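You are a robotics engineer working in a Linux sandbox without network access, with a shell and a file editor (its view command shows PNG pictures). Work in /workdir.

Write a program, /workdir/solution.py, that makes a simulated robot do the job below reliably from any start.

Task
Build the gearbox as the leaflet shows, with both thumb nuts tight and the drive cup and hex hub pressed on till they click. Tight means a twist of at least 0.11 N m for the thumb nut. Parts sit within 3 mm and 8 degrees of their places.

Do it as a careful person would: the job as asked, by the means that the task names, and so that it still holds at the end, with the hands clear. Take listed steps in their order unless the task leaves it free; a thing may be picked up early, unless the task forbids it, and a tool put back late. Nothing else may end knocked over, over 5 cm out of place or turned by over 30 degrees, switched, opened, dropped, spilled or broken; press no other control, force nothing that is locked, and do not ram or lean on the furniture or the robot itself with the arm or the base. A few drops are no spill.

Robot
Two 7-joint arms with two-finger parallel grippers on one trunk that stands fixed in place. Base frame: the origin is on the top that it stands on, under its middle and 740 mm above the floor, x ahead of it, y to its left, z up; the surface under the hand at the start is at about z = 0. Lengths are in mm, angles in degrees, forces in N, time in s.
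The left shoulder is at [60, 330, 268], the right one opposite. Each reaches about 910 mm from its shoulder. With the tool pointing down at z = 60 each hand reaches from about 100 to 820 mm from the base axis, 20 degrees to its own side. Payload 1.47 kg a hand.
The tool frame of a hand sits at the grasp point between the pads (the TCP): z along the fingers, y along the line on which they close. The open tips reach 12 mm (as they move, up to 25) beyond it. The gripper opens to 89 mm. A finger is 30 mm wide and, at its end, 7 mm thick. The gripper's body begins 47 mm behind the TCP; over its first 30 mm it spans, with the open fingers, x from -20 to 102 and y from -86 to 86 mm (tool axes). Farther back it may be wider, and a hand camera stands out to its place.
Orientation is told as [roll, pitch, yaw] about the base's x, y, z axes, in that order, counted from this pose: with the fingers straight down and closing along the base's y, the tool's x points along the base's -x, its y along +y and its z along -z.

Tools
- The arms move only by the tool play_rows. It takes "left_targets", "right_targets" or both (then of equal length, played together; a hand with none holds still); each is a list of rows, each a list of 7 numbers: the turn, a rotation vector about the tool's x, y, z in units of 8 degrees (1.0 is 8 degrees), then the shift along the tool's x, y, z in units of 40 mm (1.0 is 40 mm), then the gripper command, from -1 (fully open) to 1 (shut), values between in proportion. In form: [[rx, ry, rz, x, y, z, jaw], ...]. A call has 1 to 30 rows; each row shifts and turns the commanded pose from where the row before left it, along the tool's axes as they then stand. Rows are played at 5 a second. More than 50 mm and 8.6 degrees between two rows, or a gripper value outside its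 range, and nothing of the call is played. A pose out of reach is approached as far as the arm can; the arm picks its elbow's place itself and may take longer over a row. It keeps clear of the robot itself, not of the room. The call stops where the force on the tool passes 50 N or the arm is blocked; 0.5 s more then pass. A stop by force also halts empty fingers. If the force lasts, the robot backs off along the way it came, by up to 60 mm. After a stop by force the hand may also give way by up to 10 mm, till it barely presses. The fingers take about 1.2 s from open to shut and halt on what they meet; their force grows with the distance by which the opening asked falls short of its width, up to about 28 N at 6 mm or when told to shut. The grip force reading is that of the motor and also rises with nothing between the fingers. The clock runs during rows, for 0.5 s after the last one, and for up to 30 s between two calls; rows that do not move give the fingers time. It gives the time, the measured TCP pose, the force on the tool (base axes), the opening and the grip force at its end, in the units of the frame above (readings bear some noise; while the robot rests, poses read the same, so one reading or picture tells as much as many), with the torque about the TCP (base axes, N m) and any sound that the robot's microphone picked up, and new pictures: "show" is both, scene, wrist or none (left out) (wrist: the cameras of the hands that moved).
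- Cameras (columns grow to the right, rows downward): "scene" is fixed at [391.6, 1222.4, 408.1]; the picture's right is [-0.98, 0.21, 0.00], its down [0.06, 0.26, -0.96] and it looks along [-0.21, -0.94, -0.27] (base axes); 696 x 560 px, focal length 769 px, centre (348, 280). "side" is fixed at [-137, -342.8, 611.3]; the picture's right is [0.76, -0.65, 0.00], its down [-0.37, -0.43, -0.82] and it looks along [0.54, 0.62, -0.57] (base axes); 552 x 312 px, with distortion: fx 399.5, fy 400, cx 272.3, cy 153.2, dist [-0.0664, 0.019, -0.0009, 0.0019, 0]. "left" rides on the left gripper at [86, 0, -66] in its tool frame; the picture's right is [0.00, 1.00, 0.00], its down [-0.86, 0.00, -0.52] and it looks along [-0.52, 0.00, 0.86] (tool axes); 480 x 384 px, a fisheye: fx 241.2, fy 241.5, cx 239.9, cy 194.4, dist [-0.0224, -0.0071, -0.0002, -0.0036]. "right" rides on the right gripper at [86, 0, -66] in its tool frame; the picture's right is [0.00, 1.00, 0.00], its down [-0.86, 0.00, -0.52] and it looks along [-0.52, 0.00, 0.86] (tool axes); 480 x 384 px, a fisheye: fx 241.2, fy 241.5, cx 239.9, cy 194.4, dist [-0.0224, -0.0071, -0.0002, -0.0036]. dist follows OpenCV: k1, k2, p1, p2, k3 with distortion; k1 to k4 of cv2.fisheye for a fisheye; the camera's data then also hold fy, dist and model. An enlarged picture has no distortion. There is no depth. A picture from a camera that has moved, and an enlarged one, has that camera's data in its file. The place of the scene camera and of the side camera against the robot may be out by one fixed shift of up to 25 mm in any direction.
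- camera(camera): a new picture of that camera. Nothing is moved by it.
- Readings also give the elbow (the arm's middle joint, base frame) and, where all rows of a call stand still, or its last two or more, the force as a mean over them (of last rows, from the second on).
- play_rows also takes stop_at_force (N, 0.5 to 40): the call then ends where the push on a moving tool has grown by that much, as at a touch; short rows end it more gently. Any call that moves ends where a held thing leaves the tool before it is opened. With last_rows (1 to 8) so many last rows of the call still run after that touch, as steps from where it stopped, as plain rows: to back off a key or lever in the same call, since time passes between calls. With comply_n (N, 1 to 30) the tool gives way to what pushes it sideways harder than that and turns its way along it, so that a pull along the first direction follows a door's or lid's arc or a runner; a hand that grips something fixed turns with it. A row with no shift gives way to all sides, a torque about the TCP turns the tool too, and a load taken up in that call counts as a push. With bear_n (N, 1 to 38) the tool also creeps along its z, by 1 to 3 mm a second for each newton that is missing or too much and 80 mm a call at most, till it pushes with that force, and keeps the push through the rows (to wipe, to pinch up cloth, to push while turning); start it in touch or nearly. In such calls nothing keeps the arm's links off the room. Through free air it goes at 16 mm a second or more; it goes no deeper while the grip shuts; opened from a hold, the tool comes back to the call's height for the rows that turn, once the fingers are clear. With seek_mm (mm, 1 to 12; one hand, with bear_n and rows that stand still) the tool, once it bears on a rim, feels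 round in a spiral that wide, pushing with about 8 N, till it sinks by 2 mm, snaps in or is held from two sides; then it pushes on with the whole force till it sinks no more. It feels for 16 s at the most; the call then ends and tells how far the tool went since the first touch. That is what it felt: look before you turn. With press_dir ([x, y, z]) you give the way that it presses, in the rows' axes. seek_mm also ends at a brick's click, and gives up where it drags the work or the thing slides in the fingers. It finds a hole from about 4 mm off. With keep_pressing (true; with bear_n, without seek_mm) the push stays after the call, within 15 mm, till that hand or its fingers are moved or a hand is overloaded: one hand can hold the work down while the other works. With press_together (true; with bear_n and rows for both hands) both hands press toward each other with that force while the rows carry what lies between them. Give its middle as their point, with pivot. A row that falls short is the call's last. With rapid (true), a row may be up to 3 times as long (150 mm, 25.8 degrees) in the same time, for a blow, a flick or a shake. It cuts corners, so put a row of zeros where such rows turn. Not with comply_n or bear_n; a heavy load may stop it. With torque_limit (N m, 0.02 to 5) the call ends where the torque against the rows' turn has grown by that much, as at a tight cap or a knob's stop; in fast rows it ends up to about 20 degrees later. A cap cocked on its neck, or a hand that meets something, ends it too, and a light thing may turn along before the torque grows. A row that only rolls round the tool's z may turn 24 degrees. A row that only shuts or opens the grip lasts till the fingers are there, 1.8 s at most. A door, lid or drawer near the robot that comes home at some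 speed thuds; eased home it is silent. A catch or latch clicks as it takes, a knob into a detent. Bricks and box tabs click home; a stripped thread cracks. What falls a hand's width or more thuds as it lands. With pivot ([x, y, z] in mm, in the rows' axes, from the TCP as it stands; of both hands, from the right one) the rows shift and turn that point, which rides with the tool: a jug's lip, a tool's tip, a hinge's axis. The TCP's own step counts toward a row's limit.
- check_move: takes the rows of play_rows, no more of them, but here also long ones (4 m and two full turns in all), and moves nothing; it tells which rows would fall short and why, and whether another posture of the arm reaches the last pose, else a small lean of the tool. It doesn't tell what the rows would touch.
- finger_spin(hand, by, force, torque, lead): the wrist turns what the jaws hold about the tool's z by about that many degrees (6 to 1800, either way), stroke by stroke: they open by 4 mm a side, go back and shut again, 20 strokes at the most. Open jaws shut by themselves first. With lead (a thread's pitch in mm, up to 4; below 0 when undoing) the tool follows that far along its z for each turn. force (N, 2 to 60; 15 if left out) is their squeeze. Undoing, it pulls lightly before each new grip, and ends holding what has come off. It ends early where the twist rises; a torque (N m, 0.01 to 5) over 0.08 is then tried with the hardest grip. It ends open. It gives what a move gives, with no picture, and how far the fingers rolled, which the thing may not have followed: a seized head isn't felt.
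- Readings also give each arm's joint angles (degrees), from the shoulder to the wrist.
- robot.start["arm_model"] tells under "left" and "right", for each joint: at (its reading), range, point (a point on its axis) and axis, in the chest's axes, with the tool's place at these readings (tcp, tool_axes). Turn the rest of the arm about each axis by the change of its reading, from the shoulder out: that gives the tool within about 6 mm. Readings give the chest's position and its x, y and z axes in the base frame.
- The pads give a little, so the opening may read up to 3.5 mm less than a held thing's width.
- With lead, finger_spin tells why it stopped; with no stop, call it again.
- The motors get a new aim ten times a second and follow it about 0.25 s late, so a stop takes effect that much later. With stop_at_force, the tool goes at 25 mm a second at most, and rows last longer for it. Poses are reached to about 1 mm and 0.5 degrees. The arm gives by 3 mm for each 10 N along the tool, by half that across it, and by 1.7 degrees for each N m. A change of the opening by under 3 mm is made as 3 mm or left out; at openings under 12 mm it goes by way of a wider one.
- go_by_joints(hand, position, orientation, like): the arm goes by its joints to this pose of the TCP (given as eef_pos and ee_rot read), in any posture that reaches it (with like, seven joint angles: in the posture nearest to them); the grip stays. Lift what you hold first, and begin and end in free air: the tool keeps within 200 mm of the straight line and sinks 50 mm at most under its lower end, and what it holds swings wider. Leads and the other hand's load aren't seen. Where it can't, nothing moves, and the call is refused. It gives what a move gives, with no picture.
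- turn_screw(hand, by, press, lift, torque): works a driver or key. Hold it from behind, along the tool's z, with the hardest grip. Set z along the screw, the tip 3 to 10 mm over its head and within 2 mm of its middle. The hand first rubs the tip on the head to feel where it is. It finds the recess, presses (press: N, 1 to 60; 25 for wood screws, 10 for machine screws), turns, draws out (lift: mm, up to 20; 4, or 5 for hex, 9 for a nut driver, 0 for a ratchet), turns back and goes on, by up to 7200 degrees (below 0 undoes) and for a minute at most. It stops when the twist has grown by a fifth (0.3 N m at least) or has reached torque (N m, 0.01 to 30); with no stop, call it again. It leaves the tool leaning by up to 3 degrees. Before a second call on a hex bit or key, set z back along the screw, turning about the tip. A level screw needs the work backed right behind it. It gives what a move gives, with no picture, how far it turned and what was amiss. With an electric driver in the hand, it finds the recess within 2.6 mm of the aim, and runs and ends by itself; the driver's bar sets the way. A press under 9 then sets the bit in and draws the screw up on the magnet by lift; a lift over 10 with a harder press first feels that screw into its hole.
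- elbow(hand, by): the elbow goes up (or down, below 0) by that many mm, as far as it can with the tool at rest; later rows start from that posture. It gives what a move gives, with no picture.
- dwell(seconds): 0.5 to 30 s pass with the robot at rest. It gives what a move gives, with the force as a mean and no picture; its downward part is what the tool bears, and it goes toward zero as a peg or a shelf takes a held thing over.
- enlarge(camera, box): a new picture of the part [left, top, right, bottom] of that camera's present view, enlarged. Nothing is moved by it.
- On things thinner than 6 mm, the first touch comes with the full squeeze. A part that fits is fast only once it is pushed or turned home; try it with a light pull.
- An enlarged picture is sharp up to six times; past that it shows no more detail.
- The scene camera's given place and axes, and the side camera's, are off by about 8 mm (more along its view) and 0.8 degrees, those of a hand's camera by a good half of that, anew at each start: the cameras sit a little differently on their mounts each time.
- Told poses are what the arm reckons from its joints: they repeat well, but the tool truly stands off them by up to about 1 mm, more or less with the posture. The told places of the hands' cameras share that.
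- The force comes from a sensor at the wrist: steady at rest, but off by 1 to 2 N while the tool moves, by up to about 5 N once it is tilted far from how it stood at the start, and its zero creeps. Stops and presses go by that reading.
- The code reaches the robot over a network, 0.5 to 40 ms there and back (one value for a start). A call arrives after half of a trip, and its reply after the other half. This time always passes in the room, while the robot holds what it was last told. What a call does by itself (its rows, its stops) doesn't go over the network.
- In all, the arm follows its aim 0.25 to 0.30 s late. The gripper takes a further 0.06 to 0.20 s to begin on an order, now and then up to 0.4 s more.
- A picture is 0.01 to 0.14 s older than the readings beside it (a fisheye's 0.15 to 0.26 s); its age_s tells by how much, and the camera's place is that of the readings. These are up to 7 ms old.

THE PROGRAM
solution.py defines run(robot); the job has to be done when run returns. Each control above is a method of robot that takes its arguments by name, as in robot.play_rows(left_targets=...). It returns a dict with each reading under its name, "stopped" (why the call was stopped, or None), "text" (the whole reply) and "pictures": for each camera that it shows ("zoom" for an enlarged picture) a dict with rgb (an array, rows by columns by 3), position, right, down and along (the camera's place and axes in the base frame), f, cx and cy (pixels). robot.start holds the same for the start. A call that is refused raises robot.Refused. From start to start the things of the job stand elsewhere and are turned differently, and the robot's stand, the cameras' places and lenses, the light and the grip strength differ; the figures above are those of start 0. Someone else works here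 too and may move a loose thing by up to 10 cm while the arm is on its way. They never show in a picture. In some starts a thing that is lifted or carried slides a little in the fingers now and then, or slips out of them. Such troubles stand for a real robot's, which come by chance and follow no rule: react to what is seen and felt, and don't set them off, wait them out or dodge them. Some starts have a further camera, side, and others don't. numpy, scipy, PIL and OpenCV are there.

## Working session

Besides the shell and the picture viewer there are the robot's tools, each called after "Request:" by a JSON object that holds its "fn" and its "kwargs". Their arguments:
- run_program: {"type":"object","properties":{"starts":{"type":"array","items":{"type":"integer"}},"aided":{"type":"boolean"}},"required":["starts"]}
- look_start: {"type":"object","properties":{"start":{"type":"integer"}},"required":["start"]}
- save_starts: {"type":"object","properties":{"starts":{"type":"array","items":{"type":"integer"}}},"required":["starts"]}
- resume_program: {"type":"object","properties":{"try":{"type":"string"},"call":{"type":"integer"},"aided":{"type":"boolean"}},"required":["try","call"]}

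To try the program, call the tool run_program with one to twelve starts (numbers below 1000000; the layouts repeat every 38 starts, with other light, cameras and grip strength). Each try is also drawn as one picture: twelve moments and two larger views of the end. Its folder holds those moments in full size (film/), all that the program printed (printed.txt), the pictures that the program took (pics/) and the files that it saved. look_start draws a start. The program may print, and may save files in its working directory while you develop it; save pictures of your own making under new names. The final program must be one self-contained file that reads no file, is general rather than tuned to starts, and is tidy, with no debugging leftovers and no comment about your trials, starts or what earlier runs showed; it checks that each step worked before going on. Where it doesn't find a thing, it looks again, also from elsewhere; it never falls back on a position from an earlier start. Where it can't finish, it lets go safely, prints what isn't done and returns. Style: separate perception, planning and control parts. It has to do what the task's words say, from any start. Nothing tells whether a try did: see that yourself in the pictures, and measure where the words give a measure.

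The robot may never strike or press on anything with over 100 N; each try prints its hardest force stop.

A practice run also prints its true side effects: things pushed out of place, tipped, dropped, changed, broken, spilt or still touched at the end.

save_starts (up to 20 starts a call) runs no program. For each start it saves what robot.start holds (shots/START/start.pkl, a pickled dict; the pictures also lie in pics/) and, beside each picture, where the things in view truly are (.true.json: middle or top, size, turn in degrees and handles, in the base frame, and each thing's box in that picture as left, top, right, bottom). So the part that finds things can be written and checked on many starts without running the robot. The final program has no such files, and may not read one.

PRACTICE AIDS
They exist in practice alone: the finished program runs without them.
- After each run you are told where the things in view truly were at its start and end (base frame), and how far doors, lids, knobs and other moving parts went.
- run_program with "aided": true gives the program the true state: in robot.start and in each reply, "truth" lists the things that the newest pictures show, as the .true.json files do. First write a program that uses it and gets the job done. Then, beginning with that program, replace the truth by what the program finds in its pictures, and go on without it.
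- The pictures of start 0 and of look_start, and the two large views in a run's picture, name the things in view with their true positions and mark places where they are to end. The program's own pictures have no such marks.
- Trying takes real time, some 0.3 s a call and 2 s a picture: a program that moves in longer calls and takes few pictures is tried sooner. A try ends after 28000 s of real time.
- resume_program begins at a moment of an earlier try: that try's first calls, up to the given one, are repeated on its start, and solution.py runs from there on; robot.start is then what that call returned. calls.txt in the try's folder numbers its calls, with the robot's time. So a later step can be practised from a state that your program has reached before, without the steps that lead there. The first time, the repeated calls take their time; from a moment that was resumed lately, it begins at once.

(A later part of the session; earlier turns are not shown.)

```bash
cd /workdir; cat src/00_head.py src/17_body.py src/50_arm.py
```

```text
"""Assembles the gearbox of the leaflet with a two-armed robot.

The file has five parts: geometry, the kit's shapes, perception, planning and control, and
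ends with the job itself. Lengths are in mm, angles in degrees, forces in N.
"""
import itertools
import re
from dataclasses import dataclass, field, replace
from functools import cache, cached_property, partial, reduce

import cv2
import numpy as np
from scipy import ndimage
from scipy.optimize import least_squares
from scipy.spatial.distance import cdist
from scipy.spatial.transform import Rotation

HANDS = ("left", "right")
UP = np.array([0.0, 0.0, 1.0])


class Failed(Exception):
    """A step did not work; the message tells what was seen or felt."""


class Balked(Failed):
    """Something went wrong at this pose of a hand; if joints are given, the robot refused to take them."""

    def __init__(self, message, hand, tool, joints=None):
        super().__init__(message)
        self.hand, self.tool, self.joints = hand, tool, joints


class Lost(Failed):
    """A part is not where it was: it was moved, or it left the fingers."""

    def __init__(self, message, near):
        super().__init__(message)
        self.near = near


# ======================================================================================
# Geometry: poses are 4 x 4 matrices
# ======================================================================================

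def pose(position=(0, 0, 0), rotation=None):
    matrix = np.eye(4)
    matrix[:3, 3] = position
    if rotation is not None:
        matrix[:3, :3] = rotation
    return matrix


def shift(x=0.0, y=0.0, z=0.0):
    return pose((x, y, z))


def turn(axes, angles):
    return pose(rotation=Rotation.from_euler(axes, angles, degrees=True).as_matrix())


def nudge(six):
    """The pose given by a shift and a rotation vector."""
    return pose(six[:3], Rotation.from_rotvec(six[3:], degrees=True).as_matrix())


def six_of(matrix):
    return np.r_[matrix[:3, 3], Rotation.from_matrix(matrix[:3, :3]).as_rotvec(degrees=True)]


def inverse(matrix):
    rotation = matrix[:3, :3].T
    return pose(-rotation @ matrix[:3, 3], rotation)


def apply(matrix, points):
    return np.asarray(points, float) @ matrix[:3, :3].T + matrix[:3, 3]


def unit(vectors):
    vectors = np.asarray(vectors, float)
    return vectors / np.maximum(np.linalg.norm(vectors, axis=-1, keepdims=True), 1e-12)


def distance(a, b):
    return float(np.linalg.norm(np.subtract(a, b)))


def wrap(angle, period=360.0):
    return (angle + period / 2) % period - period / 2


def heading(vector):
    return float(np.degrees(np.arctan2(vector[1], vector[0])))


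def angle_between(a, b):
    return float(np.degrees(np.arccos(np.clip(unit(a) @ unit(b), -1, 1))))


def tilt_of(matrix):
    return angle_between(matrix[:3, 2], UP)


def turn_onto(a, b):
    """The smallest rotation matrix that takes direction a to direction b."""
    axis = np.cross(a, b)
    if np.linalg.norm(axis) < 1e-9:
        axis = np.cross(a, (0.6, 0.8, 0.0))
    return Rotation.from_rotvec(unit(axis) * angle_between(a, b), degrees=True).as_matrix()


TOOL_DOWN = pose(rotation=np.diag([-1.0, 1.0, -1.0]))


def leaning(yaw, tilt=0.0):
    """The tool turned to this yaw and leaning; with a positive tilt its camera goes lower."""
    return turn("yz", (-tilt, yaw)) @ TOOL_DOWN


def tool_pose(position, orientation):
    """The tool's pose from a position and the roll, pitch and yaw that the robot tells."""
    return pose(position) @ turn("xyz", orientation) @ TOOL_DOWN


def orientation_of(tool):
    return Rotation.from_matrix((tool @ TOOL_DOWN)[:3, :3]).as_euler("xyz", degrees=True)


# ======================================================================================
# The robot's body
# ======================================================================================

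OPEN = 88.8
LINK_RADIUS, SHOULDER_ROOM = 62.0, 34.0
JOINT_MARGINS = (10, 10, 10, 3, 10, 10, 8)
PAD_HALF_WIDTH, PAD_LENGTH = 15.0, 36.0
FINGER = Shape([Column(box(16, 3.5), 0, 42, at=(0, 3.5)), Column(box(8, 3.5), 8.5, 50, at=(0, 10))])
TRUNK = [Obstacle(Shape([Column(55, 0, 85)]), slack=3), Obstacle(Block((-105, -35, 80), (62, 35, 120)), slack=3),
         Obstacle(Block((-200, -35, 120), (25, 35, 700)), slack=3)]
ARM_STAND = Shape([Column(63, 0, 9), Column(48, 9, 160), Column(66, 160, 330), Column(box(32, 24), 9, 75, at=(-70, 0))])


def tip_reach(width):
    """How far the fingertips stand beyond the TCP at this opening."""
    return np.sqrt(55.0 ** 2 - (width / 2 - 8.9) ** 2) - 30.04


def fingers(tool, width):
    """Both fingers, each as a shape with its pose."""
    finger = shift(0, -width / 2, tip_reach(width)) @ turn("x", 180)
    return [(FINGER, tool @ turn("z", side) @ finger) for side in (0, 180)]


@cache
def hand_balls(opening, closing_to=None):
    """Balls that fill the hand, in the tool's frame, with the tips as far out as they will come."""
    tip, pad = tip_reach(opening if closing_to is None else closing_to), opening / 2
    finger = ([(x, pad + y, tip - 1, 1, 1) for x in (-14, 14) for y in (1, 6)]
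              + [(x, pad + 3.5, tip - z, 3.5, 1) for x in (-11.5, -4, 4, 11.5) for z in (3.5, 11, 22, 36)]
              + [(x, pad + 9.5, tip - z, 4, 1) for x in (-4, 4) for z in (12.5, 22, 32)]
              + [(0, pad + 12, tip - 52, 17, 2), (0, 37 + 0.33 * opening, -45, 20, 4),
                 (0, 22, -72, 30, 4), (0, 16, -105, 38, 5), (0, 16, -135, 38, 5)])
    camera = [(92, 0, -68, 22, 5), (70, 0, -95, 10, 5), (50, 0, -120, 10, 5)]
    wrist = [(-46, 0, -95, 24, 5), (0, 0, -170, 45, 8), (0, 0, -210, 45, 8), (0, 0, -247, 45, 8)]
    rows = np.vstack([finger, np.multiply(finger, (1, -1, 1, 1, 1)), camera, wrist])
    return Balls(rows[:, :3], rows[:, 3], rows[:, 4])


class Kinematics:
    """Forward and inverse kinematics of one arm, for many postures at once."""

    def __init__(self, model, chest):
        self.zero = np.array(model["at"], float)
        self.low, self.high = np.array(model["range"], float).T + np.outer((1, -1), JOINT_MARGINS)
        self.points = np.array(model["point"], float) + chest
        self.axes = unit(model["axis"])
        tool_axes = Rotation.from_matrix(np.array(model["tool_axes"]).T).as_matrix()
        self.tool = pose(np.array(model["tcp"]) + chest, tool_axes)
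        self.shoulder = self.points[0]
        self.sense = np.sign(self.axes[0, 2])
        self.skew = np.array([np.cross(np.eye(3), axis) for axis in self.axes])
        self.stand = Obstacle(ARM_STAND, shift(*self.shoulder[:2]), 2.0)

    def forward(self, joints):
        """Gives the tool's poses, and each joint's point and axis."""
        change = np.radians(np.atleast_2d(joints) - self.zero)
        count = len(change)
        rotation, offset = np.tile(np.eye(3), (count, 1, 1)), np.zeros((count, 3))
        points, axes = np.empty((count, 7, 3)), np.empty((count, 7, 3))
        for i, skew in enumerate(self.skew):
            points[:, i] = rotation @ self.points[i] + offset
            axes[:, i] = rotation @ self.axes[i]
            angle = change[:, i, None, None]
            rotation = rotation @ (np.eye(3) + np.sin(angle) * skew + (1 - np.cos(angle)) * (skew @ skew))
            offset = points[:, i] - rotation @ self.points[i]
        motion = np.tile(np.eye(4), (count, 1, 1))
        motion[:, :3, :3], motion[:, :3, 3] = rotation, offset
        return motion @ self.tool, points, axes

    def solve(self, tools, seeds=None):
        """Joint angles for these tool poses, and which of them are well within the arm's range.

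        The elbow stays as in the seeds, or upright, unless the last joint would pass its end.
        """
        joints, solved = self.converge(tools, self.elbow_up(tools) if seeds is None else seeds, 2)
        for swivel, side in itertools.product((0, 60, -60), (1, -1)):
            cramped = np.flatnonzero(~solved & (np.abs(joints[:, 6]) > self.high[6]))
            if len(cramped):
                swung = joints[cramped] + (-swivel, 0, swivel, 0, 0, 0, 0)
                swung[:, 6] = side * np.sign((joints if seeds is None else np.array(seeds))[cramped, 6]) * (self.high[6] - 1)
                swung, better = self.converge(tools[cramped], swung, 6)
                joints[cramped[better]], solved[cramped[better]] = swung[better], True
        return joints, solved

    def converge(self, tools, seeds, fixed):
        """Newton's method from these seeds, with one joint held still."""
        joints = np.array(seeds, float)
        free, lever = np.delete(np.arange(7), fixed), 200.0
        miss = np.full(len(joints), np.inf)
        busy = np.arange(len(joints))
        for _ in range(20):
            if not len(busy):
                break
            now, points, axes = self.forward(joints[busy])
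            twist = Rotation.from_matrix(tools[busy, :3, :3] @ now[:, :3, :3].transpose(0, 2, 1)).as_rotvec()
            error = np.c_[tools[busy, :3, 3] - now[:, :3, 3], lever * twist]
            miss[busy] = np.linalg.norm(error, axis=1)
            jacobian = np.concatenate([np.cross(axes, now[:, None, :3, 3] - points), lever * axes], axis=2)[:, free]
            normal = jacobian @ jacobian.transpose(0, 2, 1) + 25.0 * np.eye(6)
            step = np.degrees(np.linalg.solve(normal, jacobian @ error[..., None])[..., 0])
            joints[busy[:, None], free] += step / np.maximum(1, np.abs(step).max(axis=1, keepdims=True) / 35)
            busy = busy[miss[busy] > 0.2]
        joints[:, ::2] = wrap(joints[:, ::2])
        stretch = np.linalg.norm(self.forward(joints)[1][:, 5] - self.shoulder, axis=1)
        fold = joints[:, 3] + np.minimum(np.abs(joints[:, 4]), 45) / 11
        easy = (self.slack(joints) > 0) & (stretch < 635) & (fold < self.high[3]) & (np.abs(joints[:, 2]) < 110)
        return joints, (miss < 1.0) & easy

    def elbow_up(self, tools):
        """Postures from which to solve for these tool poses."""
        wrist = tools[:, :3, 3] - 247 * tools[:, :3, 2] - self.shoulder
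        bearing = np.degrees(np.arctan2(wrist[:, 1], wrist[:, 0]))
        yaw = np.degrees(np.arctan2(-tools[:, 0, 1], tools[:, 1, 1]))
        joints = np.tile([0.0, 10.0, 0.0, 115.0, 0.0, 55.0, 0.0], (len(tools), 1))
        joints[:, 0] = self.sense * bearing
        joints[:, 6] = wrap(self.sense * (bearing - yaw) - 180)
        return joints

    def slack(self, joints):
        """How far the joint that is nearest to the end of its safe range stands from it."""
        return np.minimum(joints - self.low, self.high - joints).min(axis=-1)

    def links(self, joints):
        """Balls that fill the upper arm, and balls that fill the forearm with the elbow."""
        _, points, axes = self.forward(joints)
        upper = [points[:, 0] + back * self.sense * axes[:, 2] for back in (0, 100, 200)]
        fore = [points[:, 5] - back * self.sense * axes[:, 4] for back in (0, 70, 140, 210, 280)]
        return (Balls(np.stack(upper, axis=1), np.array([100.0, 70, 65]), np.full(3, 10.0)),
                Balls(np.stack(fore + [points[:, 3]], axis=1), np.array([60.0, 50, 50, 50, 55, 80]),
                      np.full(6, 10.0)))

    def body(self, joints, tool, width):
        """The whole arm with its hand, as an obstacle, with the room that the robot keeps round its shoulder."""
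        upper, fore = self.links(joints)
        upper = Balls(upper.centres, upper.radii + SHOULDER_ROOM, upper.margins)
        return Obstacle(upper + fore + hand_balls(round(width)).at(tool[None]))


# ======================================================================================
# Control: the moves of one arm
# ======================================================================================

STILL = np.zeros(6)


@dataclass(eq=False)
class Load:
    """The part in a hand."""
    kind: Kind
    model: Kind
    hold: Hold


class Arm:
    """One arm with its last readings. Its aim is the pose that it was last told to take."""

    def __init__(self, robot, hand):
        self.robot, self.hand = robot, hand
        self.kinematics = Kinematics(robot.start["arm_model"][hand], np.array(robot.start["chest position"]))
        self.load, self.working, self.snaps = None, False, 0
        self.read(robot.start)
        self.aim, self.opening = self.tool, self.width
        self.lens = View(robot.camera(camera=hand)["pictures"][hand])
        self.mount = inverse(self.tool) @ self.lens.told

    def read(self, reply):
        self.tool = tool_pose(reply[f"{self.hand}_eef_pos"], reply[f"{self.hand}_ee_rot"])
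        self.joints = np.array(reply[f"{self.hand}_joint angles"], float)
        self.width = reply[f"{self.hand}_grip_width"]
        self.twist = reply[f"{self.hand}_ft_torque"][2]
        self.snaps += bool(re.search(r"heard:.*(snap|click)", reply["text"]))

    # ---- its shape ----

    @property
    def eye(self):
        return (self.tool @ self.mount)[:3, 3]

    def balls(self):
        """The hand with its load, in the tool's frame."""
        balls = hand_balls(round(self.width))
        if not self.load:
            return balls
        hull = self.load.model.plain.hull
        points = apply(inverse(self.load.hold.tool), hull[::len(hull) // 90 + 1])
        return balls + Balls(points, np.ones(len(points)), np.full(len(points), 2.0))

    def body(self):
        return self.kinematics.body(self.joints, self.tool, self.width)

    def shapes(self):
        """The fingers and the load, as shapes with their poses."""
        load = [(self.load.model.plain, self.tool @ inverse(self.load.hold.tool))] if self.load else []
        return fingers(self.tool, self.width) + load

    # ---- calls ----

    def call(self, control, **arguments):
        """Makes one call, and tells whether the force or twist asked for ended it."""
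        try:
            reply = control(**arguments)
        except self.robot.Refused as refusal:
            raise Balked(f"a move of the {self.hand} arm was refused: {refusal}",
                         self.hand, self.aim, arguments.get("like")) from None
        self.read(reply)
        stopped = reply["stopped"] or ""
        if self.load and ("left the tool" in stopped or not self.grips(self.load.hold.width)):
            lost, self.load = Lost(f"the {self.load.kind.name} left the fingers", self.tool[:3, 3] * (1, 1, 0)), None
            self.rest()
            self.aim = self.tool
            raise lost
        if stopped:
            self.aim = self.tool
        if stopped and "asked" not in stopped:
            raise Balked(stopped, self.hand, self.tool)
        return bool(stopped)

    def play(self, steps, openings=None, **options):
        """Plays steps, each a shift and a rotation vector; tells whether a touch ended them."""
        jaws = np.clip(1 - 2 * np.array(openings or [self.opening] * len(steps)) / OPEN, -1, 1)
        rows = np.c_[np.array(steps)[:, 3:] / 8, np.array(steps)[:, :3] / 40, jaws].tolist()
        for first in range(0, len(steps), 30):
            if self.call(self.robot.play_rows, **{f"{self.hand}_targets": rows[first:first + 30]}, **options):
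                return True
            self.aim = reduce(np.matmul, map(nudge, steps[first:first + 30]), self.aim)
        return False

    def rest(self):
        self.call(self.robot.dwell, seconds=0.5)

    def grips(self, width):
        return width - 4.5 < self.width < width + 2.5

    def set_fingers(self, opening):
        """Opens the fingers to this width; at 0 they shut on what is between them."""
        if abs(opening - self.opening) > 1:
            self.opening = opening
            self.play([STILL])

    # ---- moves ----

    def move(self, *tools, step=40.0, settle=False, **options):
        """Goes straight from each of these poses to the next; tells whether a touch ended it."""
        steps = [each for start, goal in itertools.pairwise((self.aim, *tools)) for each in steps_to(start, goal, step)]
        touched = self.play(steps + [STILL] * 2 * settle, **options)
        if not touched and not is_near(self.tool, self.aim, 5, 3):
            self.aim = self.tool
            raise Balked(f"the {self.hand} arm fell short", self.hand, tools[-1])
        return touched

    def follow(self, route):
        """Goes through these postures, and comes to rest at the last."""
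        for posture in route:
            if is_near(self.tool, posture.tool, 100, 20) and np.abs(posture.joints - self.joints).max() < 25:
                self.move(posture.tool, step=25)
            else:
                self.swing(posture)
        self.rest()

    def swing(self, posture):
        legs = int(np.abs(posture.joints - self.joints)[:4].max() / 80) + 1
        joints = np.linspace(self.joints, posture.joints, legs + 1)[1:]
        for like, tool in zip(joints, [*self.kinematics.forward(joints)[0][:-1], posture.tool]):
            self.call(self.robot.go_by_joints, hand=self.hand, position=tool[:3, 3].tolist(),
                      orientation=orientation_of(tool).tolist(), like=like.tolist())
            self.aim = tool

    def rise(self, height):
        if not is_near(self.tool, self.aim, 3, 2):
            self.aim = self.tool
        self.move(shift(z=height) @ self.aim, step=20, settle=True)

    def stroke(self, angle, opening, **options):
        """Turns a nut by this angle and goes back for a new grip; tells whether its twist ended that."""
        forth = rolls(angle, 23.9)
        return self.play(forth + [STILL] + [-step for step in forth] + [STILL],
                         [0] * len(forth) + [opening] * (len(forth) + 1) + [0], **options)

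    def bear(self, force):
        """Pushes along the tool with this force for a moment."""
        self.play([STILL] * 8, bear_n=force)

    def let_up(self):
        """Rises out of a push, after which the aim may lie deeper than the tool got."""
        self.play([np.array([0, 0, -12.0, 0, 0, 0])] * 5 + [STILL] * 2)
        self.aim = self.tool


def steps_to(start, goal, step):
    """Equal steps along the straight way between two poses."""
    motion = six_of(inverse(start) @ goal)
    count = int(max(np.linalg.norm(motion[:3]) / step, np.linalg.norm(motion[3:]) / 7)) + 1
    poses = [nudge(motion * k / count) for k in range(count + 1)]
    return [six_of(inverse(a) @ b) for a, b in itertools.pairwise(poses)]


def rolls(angle, step):
    """Equal steps round the tool's own axis that follow a nut's thread."""
    count = int(abs(angle) / step) + 1
    return [np.array([0, 0, NUT_PITCH / 360, 0, 0, 1]) * angle / count] * count


def is_near(a, b, length, angle):
    apart = six_of(inverse(a) @ b)
    return np.linalg.norm(apart[:3]) < length and np.linalg.norm(apart[3:]) < angle
```

```bash
cd /workdir; cat src/30_eyes.py src/20_view.py
```

```text
RESTING = Doubt((4, 4, 0.7), (1, 1, 6))
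ROUGH = Doubt((5, 5, 4), (1.5, 1.5, 6))
ASKEW = Doubt((5, 5, 5), (10, 10, 10))


def in_the_way(obstacles, eye, points):
    """For each point, whether any of these obstacles stands between it and the eye."""
    along = np.linspace(45, np.linalg.norm(points - eye, axis=1) - 10, 80, axis=1)
    samples = eye + unit(points - eye)[:, None] * along[..., None]
    return np.any([(obstacle.gap(samples, 3) < 3).any(axis=1) for obstacle in obstacles], axis=0)


def guesses_along(kind, eye, point, support, attitudes):
    """Poses in which a part rests at this height, with its heart on the line from the eye to a point."""
    guesses = []
    for tilt, yaw in attitudes:
        resting = kind.resting(tilt, yaw, support * UP)
        heart = apply(resting, kind.heart)
        guesses.append(pose(on_ray(eye, point, heart[2]) - heart) @ resting)
    return guesses


def same_spin(kind, found, guess):
    """The found pose, of a round part turned about its axis to be most like the guess."""
    if not kind.round:
        return found
    return pose(found[:3, 3], turn_onto(guess[:3, 2], found[:3, 2]) @ guess[:3, :3])


def likeliest(kind, seen, guess, eye):
    """The pose of a part in the fingers, from where it is seen and where it was gripped.

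    A picture tells the distance of a small part poorly, and a part slides down rather than aside.
    """
    middle = apply(guess, kind.shape.middle)
    offset, ray = apply(seen, kind.shape.middle) - middle, unit(middle - eye)
    slide = (0.3 + np.linalg.norm(offset) / 10) ** 2 * np.eye(3) + 3.0 ** 2 * np.outer(UP, UP)
    blur = 0.3 ** 2 * np.eye(3) + 1.5 ** 2 * np.outer(ray, ray)
    return pose(slide @ np.linalg.solve(slide + blur, offset) - offset) @ seen


def camera_correction(sightings):
    """How a camera sits off its told place, from views of one thing that stands level on the bench.

    Each sighting is the told pose of the camera, and the thing's pose in the camera's frame.
    """
    seen = sightings[0][0] @ sightings[0][1]
    level = shift(*seen[:2, 3]) @ turn("z", heading(seen[:3, 0]))

    def misses(x):
        thing = level @ nudge(x[6:])
        return np.concatenate(
            [six_of(inverse(thing) @ told @ nudge(x[:6]) @ local) / (0.25, 0.25, 0.6, 0.4, 0.4, 0.15)
             for told, local in sightings] + [x / (4, 4, 7, 0.35, 0.35, 0.35, 99, 99, 0.4, 0.1, 0.1, 99)])

    best = least_squares(misses, np.zeros(12))
    return nudge(best.x[:6]), level @ nudge(best.x[6:]), float(np.abs(best.fun).max())


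class Eyes:
    """The cameras on the hands. What they see is noted on the bench."""

    def __init__(self, robot, arms, bench):
        self.robot, self.arms, self.bench = robot, arms, bench
        self.corrections = {}

    def view(self, hand, picture):
        return View(picture, self.corrections.get(hand, np.eye(4)))

    def wide(self, hand):
        return self.view(hand, self.robot.camera(camera=hand)["pictures"][hand])

    def close(self, hand, point, radius):
        """An enlarged view of what lies within this radius of a point."""
        arm = self.arms[hand]
        local = apply(inverse(arm.tool @ arm.mount @ self.corrections.get(hand, np.eye(4))), point)
        middle, half = arm.lens.pixels(local), arm.lens.focal[0] * radius / np.linalg.norm(local)
        if not arm.lens.inside(middle, -half / 2):
            raise Failed(f"the {hand} camera does not look that way")
        box = np.clip([middle - half, middle + half], 0, (arm.lens.width, arm.lens.height))
        return self.view(hand, self.robot.enlarge(camera=hand, box=box.ravel().tolist())["pictures"]["zoom"])

    def blockers(self, view, point, radius, but=None):
        """The fingers, and the known things that may hide part of what lies round this point."""
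        shapes = [each for arm in self.arms.values() for each in arm.shapes()]
        shapes += [(self.bench.model(thing.kind).plain, thing.pose) for thing in self.bench.things if thing is not but]
        way = unit(point - view.eye)
        return [(shape, where) for shape, where in shapes
                if np.linalg.norm(np.cross(apply(where, shape.middle) - view.eye, way)) < shape.size + radius]

    def doubt(self, hand):
        return RESTING if hand in self.corrections else ROUGH

    # ---- finding things ----

    def find_leaflets(self, hand):
        view = self.wide(hand)
        for leaflet in Chart(view).leaflets():
            same = [distance(leaflet[:3, 3], other[:3, 3]) < LEAFLET_WIDTH / 2 for other in self.bench.leaflets]
            if not any(same):
                self.bench.leaflets.append(leaflet)
            elif abs(leaflet[1, 3] - view.eye[1]) < 290:
                self.bench.leaflets[same.index(True)] = leaflet

    def search(self, hand, kinds, askew=False):
        """Looks from where the hand stands for what is missing of these kinds."""
        chart = Chart(self.wide(hand))
        for kind in kinds:
            doubtful = []
            for spot in self.open_spots(chart, kind)[:self.bench.missing(kind) + 3]:
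                if self.bench.missing(kind):
                    alike = [other for other in KINDS if other.colour is kind.colour and self.bench.missing(other)]
                    thing = self.identify(hand, alike, on_ray(chart.eye, spot, 10.0), askew)
                    (self.bench.note if thing.score > CERTAIN else doubtful.append)(thing)
            for thing in sorted(doubtful, key=lambda thing: -thing.score):
                self.bench.note(thing)

    def open_spots(self, chart, kind):
        """The chart's spots for this kind that are not accounted for by anything known."""
        spots = chart.spots(self.bench.model(kind)) if self.bench.missing(kind) else np.empty((0, 3))
        if self.bench.base or self.bench.span:
            low, high = self.bench.span or [self.bench.heart(self.bench.base)[1] + way * 350 for way in (-1, 1)]
            spots = spots[(spots[:, 1] > low - 250) & (spots[:, 1] < high + 200)]
        known = [Obstacle(thing.kind.plain, thing.pose, -2.0) for thing in self.bench.things
                 if thing.kind.round or thing.kind.colour is kind.colour]
        known += [Obstacle(kind.plain, self.bench.base.pose @ seat.pose(z)) for seat, z in self.bench.built.items()
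                  if seat.kind is kind and self.bench.base]
        robot = [each for arm in self.arms.values() for each in (arm.body(), arm.kinematics.stand)]
        spots = spots[:60]
        return spots[~in_the_way(known + robot + self.bench.furniture(), chart.eye, spots)] if len(spots) else spots

    def identify(self, hand, kinds, point, askew):
        """The thing of one of these kinds that best matches what shows near a point."""
        size = max(self.bench.model(kind).shape.size for kind in kinds)
        reach = 9 + size / 4 + 9 * (hand not in self.corrections)
        radius = max(62, 1.15 * size + reach)
        view = self.close(hand, point, radius)
        blockers = self.blockers(view, point, radius)
        things = []
        for kind in kinds:
            model = self.bench.model(kind)
            fit = self.fit_resting(hand, view, kind, point, reach, orientations(model, model.rests), blockers)
            if fit.score < SURE and askew:
                fit = best_of([fit, self.fit_askew(view, kind, point, reach, blockers)])
            if fit.score > 0.7 * SURE:
                again = recognise(view, model, [fit.pose], reach / 2, self.doubt(hand), blockers)
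                fit = best_of([fit, self.weighed(view, kind, again)])
            fit = self.maybe_askew(view, model, fit, blockers)
            things.append(Thing(kind, fit.pose, fit.score))
        return best_of(things)

    def weighed(self, view, kind, fit):
        """The fit, marked down if a small part cannot rest there or does not show its colour there."""
        if not kind.round:
            return fit
        off_colour = fit.score < CERTAIN and colour_share(view, kind, fit.pose) < 0.4
        return Fit(fit.pose, fit.score / (1 + off_colour) - 0.02 * np.clip(self.bench.misfit(kind, fit.pose) - 1, 0, 5))

    def fit_resting(self, hand, view, kind, point, reach, attitudes, blockers):
        if hand not in self.corrections and len(attitudes) < 10:
            supports = (-7.0, 0.0, 7.0)
        else:
            supports = self.bench.supports(kind, view.eye, point)
        return self.fit_on(supports, view, kind, point, reach, attitudes, self.doubt(hand), blockers)

    def fit_askew(self, view, kind, point, reach, blockers):
        attitudes = list(itertools.product(range(12, 180 if kind.round else 40, 15), range(0, 360, 18)))
        supports = self.bench.supports(kind, view.eye, point)[:2]
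        return self.fit_on(supports, view, kind, point, reach, attitudes, ASKEW, blockers)

    def fit_on(self, supports, view, kind, point, reach, attitudes, doubt, blockers):
        """The best fit of a part that rests at one of these heights, with one of these tilts and yaws."""
        model = self.bench.model(kind)
        fits = [recognise(view, model, guesses_along(model, view.eye, point, support, attitudes), reach, doubt, blockers)
                for support in supports]
        return best_of([self.weighed(view, kind, fit) for fit in fits])

    @staticmethod
    def maybe_askew(view, model, fit, blockers):
        """The fit, or one that is free to lean and to lie higher if that is clearly better."""
        if fit.score < 0.5 * SURE:
            return fit
        free = fit_shape(view, model.shape, fit.pose, ASKEW, blockers, model.round)
        return free if free.score > fit.score + 0.08 else fit

    # ---- measuring known things ----

    def measure(self, hand, thing):
        """Gives a close view of a known thing, and the best fit near its noted pose."""
        model, heart = self.bench.model(thing.kind), self.bench.heart(thing)
        radius = max(50, model.shape.size + 15)
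        view = self.close(hand, heart, radius)
        blockers = self.blockers(view, heart, radius, thing)
        axis = thing.pose[:3, 2 if model.round else 0]
        tilt = min(model.rests, key=lambda rest: abs(rest - tilt_of(thing.pose)))
        attitudes = [(tilt, heading(axis) + off) for off in ((0, -5, 5) if tilt % 180 or not model.round else (0,))]
        fit = self.fit_resting(hand, view, thing.kind, heart, 16 if thing.kind is BASE else 12, attitudes, blockers)
        if fit.score < SURE or abs(tilt - tilt_of(thing.pose)) > 4:
            fit = best_of([fit, recognise(view, model, [thing.pose], 12, ASKEW, blockers)])
        return view, self.maybe_askew(view, model, fit, blockers)

    def confirm(self, hand, thing):
        """Notes where a known thing now stands, and tells whether it shows near its noted pose."""
        _, fit = self.measure(hand, thing)
        moved = distance(apply(fit.pose, self.bench.model(thing.kind).heart), self.bench.heart(thing))
        if fit.score > SURE and moved > 7:
            thing.pose = fit.pose
            _, fit = self.measure(hand, thing)
        if fit.score > SURE:
            thing.pose = fit.pose
        return fit.score > SURE

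    def check(self, hand, thing):
        """Makes sure where a known thing stands. If it has gone, looks round for it."""
        if not self.confirm(hand, thing):
            self.bench.forget(thing)
            self.search(hand, [thing.kind])
            raise Lost(f"the {thing.kind.name} is not where it was", self.bench.heart(thing))

    def check_rack(self, hand, rack):
        """Notes where a rack now stands, if it shows anywhere."""
        if not self.confirm(hand, rack):
            self.bench.things.remove(rack)
            self.search(hand, [rack.kind])
            if self.bench.missing(rack.kind):
                self.bench.things.append(rack)

    def check_load(self, hand):
        """Gives the pose in which the part lies in the fingers, or None if it does not show there."""
        arm = self.arms[hand]
        model, hold = arm.load.model, arm.load.hold
        guess = arm.tool @ inverse(hold.tool)
        view = self.close(hand, apply(guess, model.shape.middle), max(42, model.shape.size + 10))
        blockers = fingers(arm.tool, hold.width)
        pads = arm.tool @ shift(z=tip_reach(hold.width) - 6)
        doubt = Doubt((1.5, 1.5, 0.5), (0.7, 0.7, 3), arm.tool[:3, [2, 0, 1]])
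        for swings, reach in (((0,), 4), (range(-36, 37, 6), 14)):
            guesses = [pads @ turn("y", swing) @ inverse(pads) @ guess for swing in swings]
            fit = recognise(view, model, guesses, reach, doubt, blockers)
            if fit.score > SURE + 0.1 * (len(swings) == 1):
                return likeliest(model, same_spin(model, fit.pose, guess), guess, view.eye)
        return None

    def seated_height(self, hand, seat):
        """The height at which the part that is noted in this seat stands there, or None if it doesn't."""
        base, noted = self.bench.base, self.bench.built[seat]
        guess = base.pose @ seat.pose(noted)
        middle = apply(guess, seat.kind.shape.middle)
        view = self.close(hand, middle, max(45, seat.kind.shape.size + 12))
        blockers = self.blockers(view, middle, 20, base) + [(self.bench.stack(without=seat), base.pose)]
        across = unit(np.cross(middle - view.eye, UP))
        sliding = Doubt((3, 0.6, 0.3), (3, 1.5, 1.5), np.column_stack([UP, across, np.cross(UP, across)]))
        fit = recognise(view, seat.kind, [guess], 7, sliding, blockers)
        found = inverse(base.pose) @ fit.pose
        centred = np.hypot(*(apply(found, seat.kind.heart) - apply(seat.pose(), seat.kind.heart))[:2]) < 2.0
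        return found[2, 3] if fit.score > 0.8 * SURE and centred and tilt_of(found) < 6 else None

    # ---- the cameras' own places ----

    def sight_base(self, hand):
        """One sighting of the base: the view, the fitted pose, and what may hide a part of it."""
        view, fit = self.measure(hand, self.bench.base)
        return (view, fit.pose, self.blockers(view, fit.pose[:3, 3], 80, self.bench.base)) if fit.score > SURE else None

    def calibrate(self, hand, sightings):
        """Works out how the camera sits on its mount, and where the base stands."""
        views, poses, blockers = zip(*sightings)
        for _ in range(3):
            fits = [recognise(view, self.bench.assembly, [guess], 3, ROUGH, hiding)
                    for view, guess, hiding in zip(views, poses, blockers)]
            correction, base, miss = camera_correction([(view.told, inverse(view.pose) @ fit.pose)
                                                        for view, fit in zip(views, fits)])
            poses = [base] * len(views)
            for view in views:
                view.pose = view.told @ correction
        if miss > 5:
            raise Lost("the views of the base do not agree", base[:3, 3])
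        self.corrections[hand], self.bench.base.pose = correction, base


# ======================================================================================
# Perception: pictures, and fitting a shape to their edges
# ======================================================================================

class View:
    """A picture together with its camera."""

    def __init__(self, picture, correction=np.eye(4)):
        axes = np.column_stack([picture[key] for key in ("right", "down", "along")])
        self.told = pose(picture["position"], Rotation.from_matrix(axes).as_matrix())
        self.pose = self.told @ correction
        self.rgb = np.asarray(picture["rgb"], np.float32)
        self.smooth = cv2.GaussianBlur(self.rgb, (0, 0), 0.8)
        self.height, self.width = self.rgb.shape[:2]
        self.focal = np.array([picture["f"], picture.get("fy", picture["f"])], float)
        self.centre = np.array([picture["cx"], picture["cy"]], float) - 0.5
        self.model, self.dist = picture.get("model"), picture.get("dist")
        grain = np.linalg.norm(self.smooth[::4, 2::4] - self.smooth[::4, :-2:4], axis=2)
        self.grain = max(0.4, float(np.median(grain)) / 2)
        self.maps = {}

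    @property
    def eye(self):
        return self.pose[:3, 3]

    def pixels(self, local):
        """Where points given in the camera's frame show."""
        if self.model == "fisheye":
            off = np.maximum(np.hypot(local[..., 0], local[..., 1]), 1e-9)
            angle = np.minimum(np.arctan2(off, local[..., 2]), 1.45)
            bent = angle * (1 + sum(k * angle ** (2 * i + 2) for i, k in enumerate(self.dist)))
            flat = local[..., :2] * (bent / off)[..., None]
        else:
            flat = local[..., :2] / np.maximum(local[..., 2:], 1e-3)
        return flat * self.focal + self.centre

    def project(self, points):
        return self.pixels(apply(inverse(self.pose), points))

    def inside(self, pixels, border=2):
        return np.all((pixels >= border)
                      & (pixels < np.array([self.width, self.height]) - 1 - border), axis=-1)

    def scale_at(self, point):
        """Pixels for each mm at this point, in an enlarged picture."""
        return self.focal[0] / max(30.0, (point - self.eye) @ self.pose[:3, 2])

    def sample(self, pixels):
        pixels = np.asarray(pixels, np.float32)
        return cv2.remap(self.smooth, pixels[..., 0], pixels[..., 1], cv2.INTER_LINEAR,
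                         borderMode=cv2.BORDER_REPLICATE)

    def edge_maps(self, shrink):
        """How strong an edge the shrunk picture has at each pixel, for eight directions."""
        if shrink in self.maps:
            return self.maps[shrink]
        small = cv2.resize(self.rgb, None, fx=shrink, fy=shrink, interpolation=cv2.INTER_AREA)
        small = cv2.GaussianBlur(np.log(small + 25), (0, 0), 0.7)
        dx, dy = (cv2.Sobel(small, cv2.CV_32F, *order) / 8 for order in ((1, 0), (0, 1)))
        maps = []
        for cos, sin in polygon(16, 1.0)[:8].astype(np.float32):
            across = np.linalg.norm(cos * dx + sin * dy, axis=2)
            along = np.linalg.norm(cos * dy - sin * dx, axis=2)
            strength = np.maximum(across - along, 0) ** 2
            strength /= strength + 0.04 ** 2
            maps.append(cv2.GaussianBlur(strength, (0, 0), 0.7)
                        - 0.7 * cv2.GaussianBlur(strength, (0, 0), 4))
        self.maps[shrink] = np.array(maps)
        return self.maps[shrink]


def drawn_edges(view, shape, local, blockers=(), every=1):
    """The edge points of a shape at this pose in the camera's frame that show in the view.

    Gives the points, their pixels and the edges' normals in the picture.
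    """
    edges = shape.seen_edges(inverse(local)[:3, 3], every)
    points = apply(local, edges[:, :3])
    pixels = view.pixels(points)
    along = view.pixels(points + 0.1 * edges[:, 3:] @ local[:3, :3].T) - pixels
    keep = view.inside(pixels, 4)
    for other, where in blockers:
        to_other = inverse(where) @ view.pose
        keep[keep] = ~other.hides(apply(to_other, points[keep]), to_other[:3, 3], margin=0.4)
    return edges[keep, :3], pixels[keep], unit(along[keep, ::-1] * (1, -1))


def nearest_edges(view, pixels, normals, reach):
    """For each pixel, the offset along its normal to a picture edge, and that edge's worth."""
    steps = np.arange(-np.ceil(2 * reach) - 2, np.ceil(2 * reach) + 2.5, 1.0)
    line = pixels[:, None] + normals[:, None] * steps[:, None]
    side = 1.5 * normals[:, None, ::-1] * (1, -1)
    before, after = view.sample(line - side), view.sample(line + side)
    colours = (before + view.sample(line) + after) / 3
    slope = np.linalg.norm(colours[:, 2:] - colours[:, :-2], axis=2) / 2
    askew = np.linalg.norm(after - before, axis=2)[:, 2:-2] / 3
    left, middle, right = slope[:, :-2], slope[:, 1:-1], slope[:, 2:]
    peak = (middle >= left) & (middle > right) & (askew < 0.7 * middle)
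    worth = peak * middle ** 2 / (middle ** 2 + (2.5 * view.grain) ** 2)
    rank = worth * middle ** 0.35 * np.exp(-0.5 * (steps[2:-2] / reach) ** 2)
    best = np.arange(len(pixels)), rank.argmax(axis=1)
    bend = np.minimum(left[best] - 2 * middle[best] + right[best], -1e-6)
    offset = steps[2:-2][best[1]] + np.clip(0.5 * (left[best] - right[best]) / bend, -0.5, 0.5)
    return offset, worth[best]


@dataclass
class Fit:
    """A fitted pose, and the share of its edges that the picture bears out."""
    pose: np.ndarray
    score: float


@dataclass(frozen=True, eq=False)
class Doubt:
    """How far a guess may be off: shifts along three axes and turns about them."""
    shifts: tuple
    turns: tuple
    axes: np.ndarray = field(default_factory=lambda: np.eye(3))

    def information(self, free_axis):
        covariance = np.diag(np.square(self.shifts + self.turns)).astype(float)
        covariance[3:, 3:] += 30 ** 2 * np.outer(free_axis @ self.axes, free_axis @ self.axes)
        return np.linalg.inv(covariance)


def fit_shape(view, shape, guess, doubt, blockers, spins=False):
    """Moves a guessed pose till the shape's edges lie on those of the picture."""
    frame = pose(apply(guess, shape.middle), doubt.axes)
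    rest, camera = inverse(frame) @ guess, inverse(view.pose) @ frame
    prior = doubt.information(guess[:3, 2] * spins)
    change, score = np.zeros(6), 0.0
    for reach in (1.1, 0.7, 0.5, 0.3, 0.2, 0.15):
        points, pixels, normals = drawn_edges(view, shape, camera @ nudge(change) @ rest, blockers)
        if len(points) < 25:
            return Fit(guess, 0.0)
        points = apply(rest, points)
        width = max(1.2, reach * view.scale_at(frame[:3, 3]))
        offset, worth = nearest_edges(view, pixels, normals, width)

        def misses(six):
            moved = view.pixels(apply(camera @ nudge(six), points))
            return np.sum((moved - pixels) * normals, axis=1) - offset

        slopes = np.column_stack([(misses(change + 0.01 * e) + offset) / 0.01 for e in np.eye(6)])
        matched = change
        for _ in range(5):
            now = slopes @ (change - matched) - offset
            weight = worth / (1 + (now / (0.6 * width)) ** 2) ** 2 / (2.5 * width) ** 2
            normal = slopes.T @ (slopes * weight[:, None]) + prior
            change = change - np.linalg.solve(normal, slopes.T @ (weight * now) + prior @ change)
        score = float(np.mean(worth * np.exp(-0.5 * (misses(change) / (0.8 * width)) ** 2)))
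    shown = len(points) / max(1, len(drawn_edges(view, shape, camera @ nudge(change) @ rest)[0]))
    return Fit(frame @ nudge(change) @ rest, score * min(1.0, shown / 0.4))


def colour_share(view, kind, where):
    """The share of a part's widest piece that shows in the part's colour, if it has this pose."""
    solid = max(kind.plain.solids, key=lambda solid: solid.radius ** 2 * (solid.top - solid.foot))
    inner = np.array([solid.rim(solid.foot + share * (solid.top - solid.foot), 0.3 * solid.radius)[:, :3]
                      for share in (0.2, 0.5, 0.8)])
    rgb = view.sample(view.project(apply(where, inner)))
    return float(kind.colour.likeness(rgb, np.median(view.rgb.mean(axis=2))).mean())


def best_of(fits):
    return max(fits, key=lambda fit: fit.score)


def sweep(view, shape, guesses, reach, cell, blockers, plane):
    """Slides each guessed pose over a plane to where its edges match best; the best come first."""
    shrink = min(1.0, round(1 / (cell * view.scale_at(apply(guesses[0], shape.middle))), 2))
    maps = view.edge_maps(shrink)
    steps = np.arange(-int(reach / cell / 1.2), reach / cell / 1.2) * cell * 1.2
    slides = np.stack(np.meshgrid(steps, steps), axis=-1).reshape(-1, 2)
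    slides = slides[np.hypot(*slides.T) <= reach] @ plane
    moves = (slides @ view.pose[:3, :3]).astype(np.float32)
    every = max(2, int(shape.size / 9))
    fits = []
    for guess in guesses:
        local = inverse(view.pose) @ guess
        points, _, normals = drawn_edges(view, shape, local, blockers, every)
        if len(points) >= 15:
            way = np.round(np.arctan2(normals[:, 1], normals[:, 0]) / np.pi * 8).astype(int) % 8
            pixels = view.pixels(apply(local, points).astype(np.float32) + moves[:, None])
            column, row = (np.clip((pixels[..., i] + 0.5) * shrink, 0, maps.shape[2 - i] - 1).astype(int)
                           for i in (0, 1))
            scores = maps[way, row, column].sum(axis=1) / (len(points) + 10)
            fits.append(Fit(pose(slides[scores.argmax()]) @ guess, float(scores.max())))
    return sorted(fits, key=lambda fit: -fit.score)


def rivals(kind, fits, count, apart):
    """Of these ranked fits, the first few at each tilt that differ in the way they point."""
    ways = {}
    for fit in fits:
        others = ways.setdefault(round(tilt_of(fit.pose) / 20), [])
        way = fit.pose[:3, 2 if kind.round else 0]
        if (fit.score > 0.5 * fits[0].score and len(others) < count
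                and all(angle_between(way, other) >= apart for other in others)):
            others.append(way)
            yield fit


def recognise(view, kind, guesses, reach, doubt, blockers):
    """The best fit of a part within reach of any guess, along the first two axes of the doubt."""
    plane = doubt.axes.T[:2]
    roughs = sweep(view, kind.plain, guesses, reach, np.clip(kind.shape.size / 30, 0.6, 1.5), blockers, plane)
    detailed = kind.round and kind.period > 0
    if detailed:
        phases = [turn("z", angle) for angle in np.arange(0, kind.period, min(kind.period / 3, 20))]
        roughs = [fit for rough in rivals(kind, roughs, 8, 0)
                  for fit in sweep(view, kind.shape, [rough.pose @ phase for phase in phases], 4.0, 0.5,
                                   blockers, plane)[:1]]
        roughs.sort(key=lambda fit: -fit.score)
    fits = [fit_shape(view, kind.shape, rough.pose, doubt, blockers, detailed)
            for rough in list(rivals(kind, roughs, 3, 4 if detailed else 15))[:5]]
    return best_of(fits + [Fit(guesses[0], 0.0)])


def orientations(kind, tilts):
    """The tilts and yaws at which to try a part."""
    if not kind.round:
        return [(0, yaw) for yaw in np.arange(0, kind.period or 360, 4)]
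    return [(tilt, yaw) for tilt in tilts for yaw in (range(0, 360, 12) if tilt % 180 else (0,))]
```

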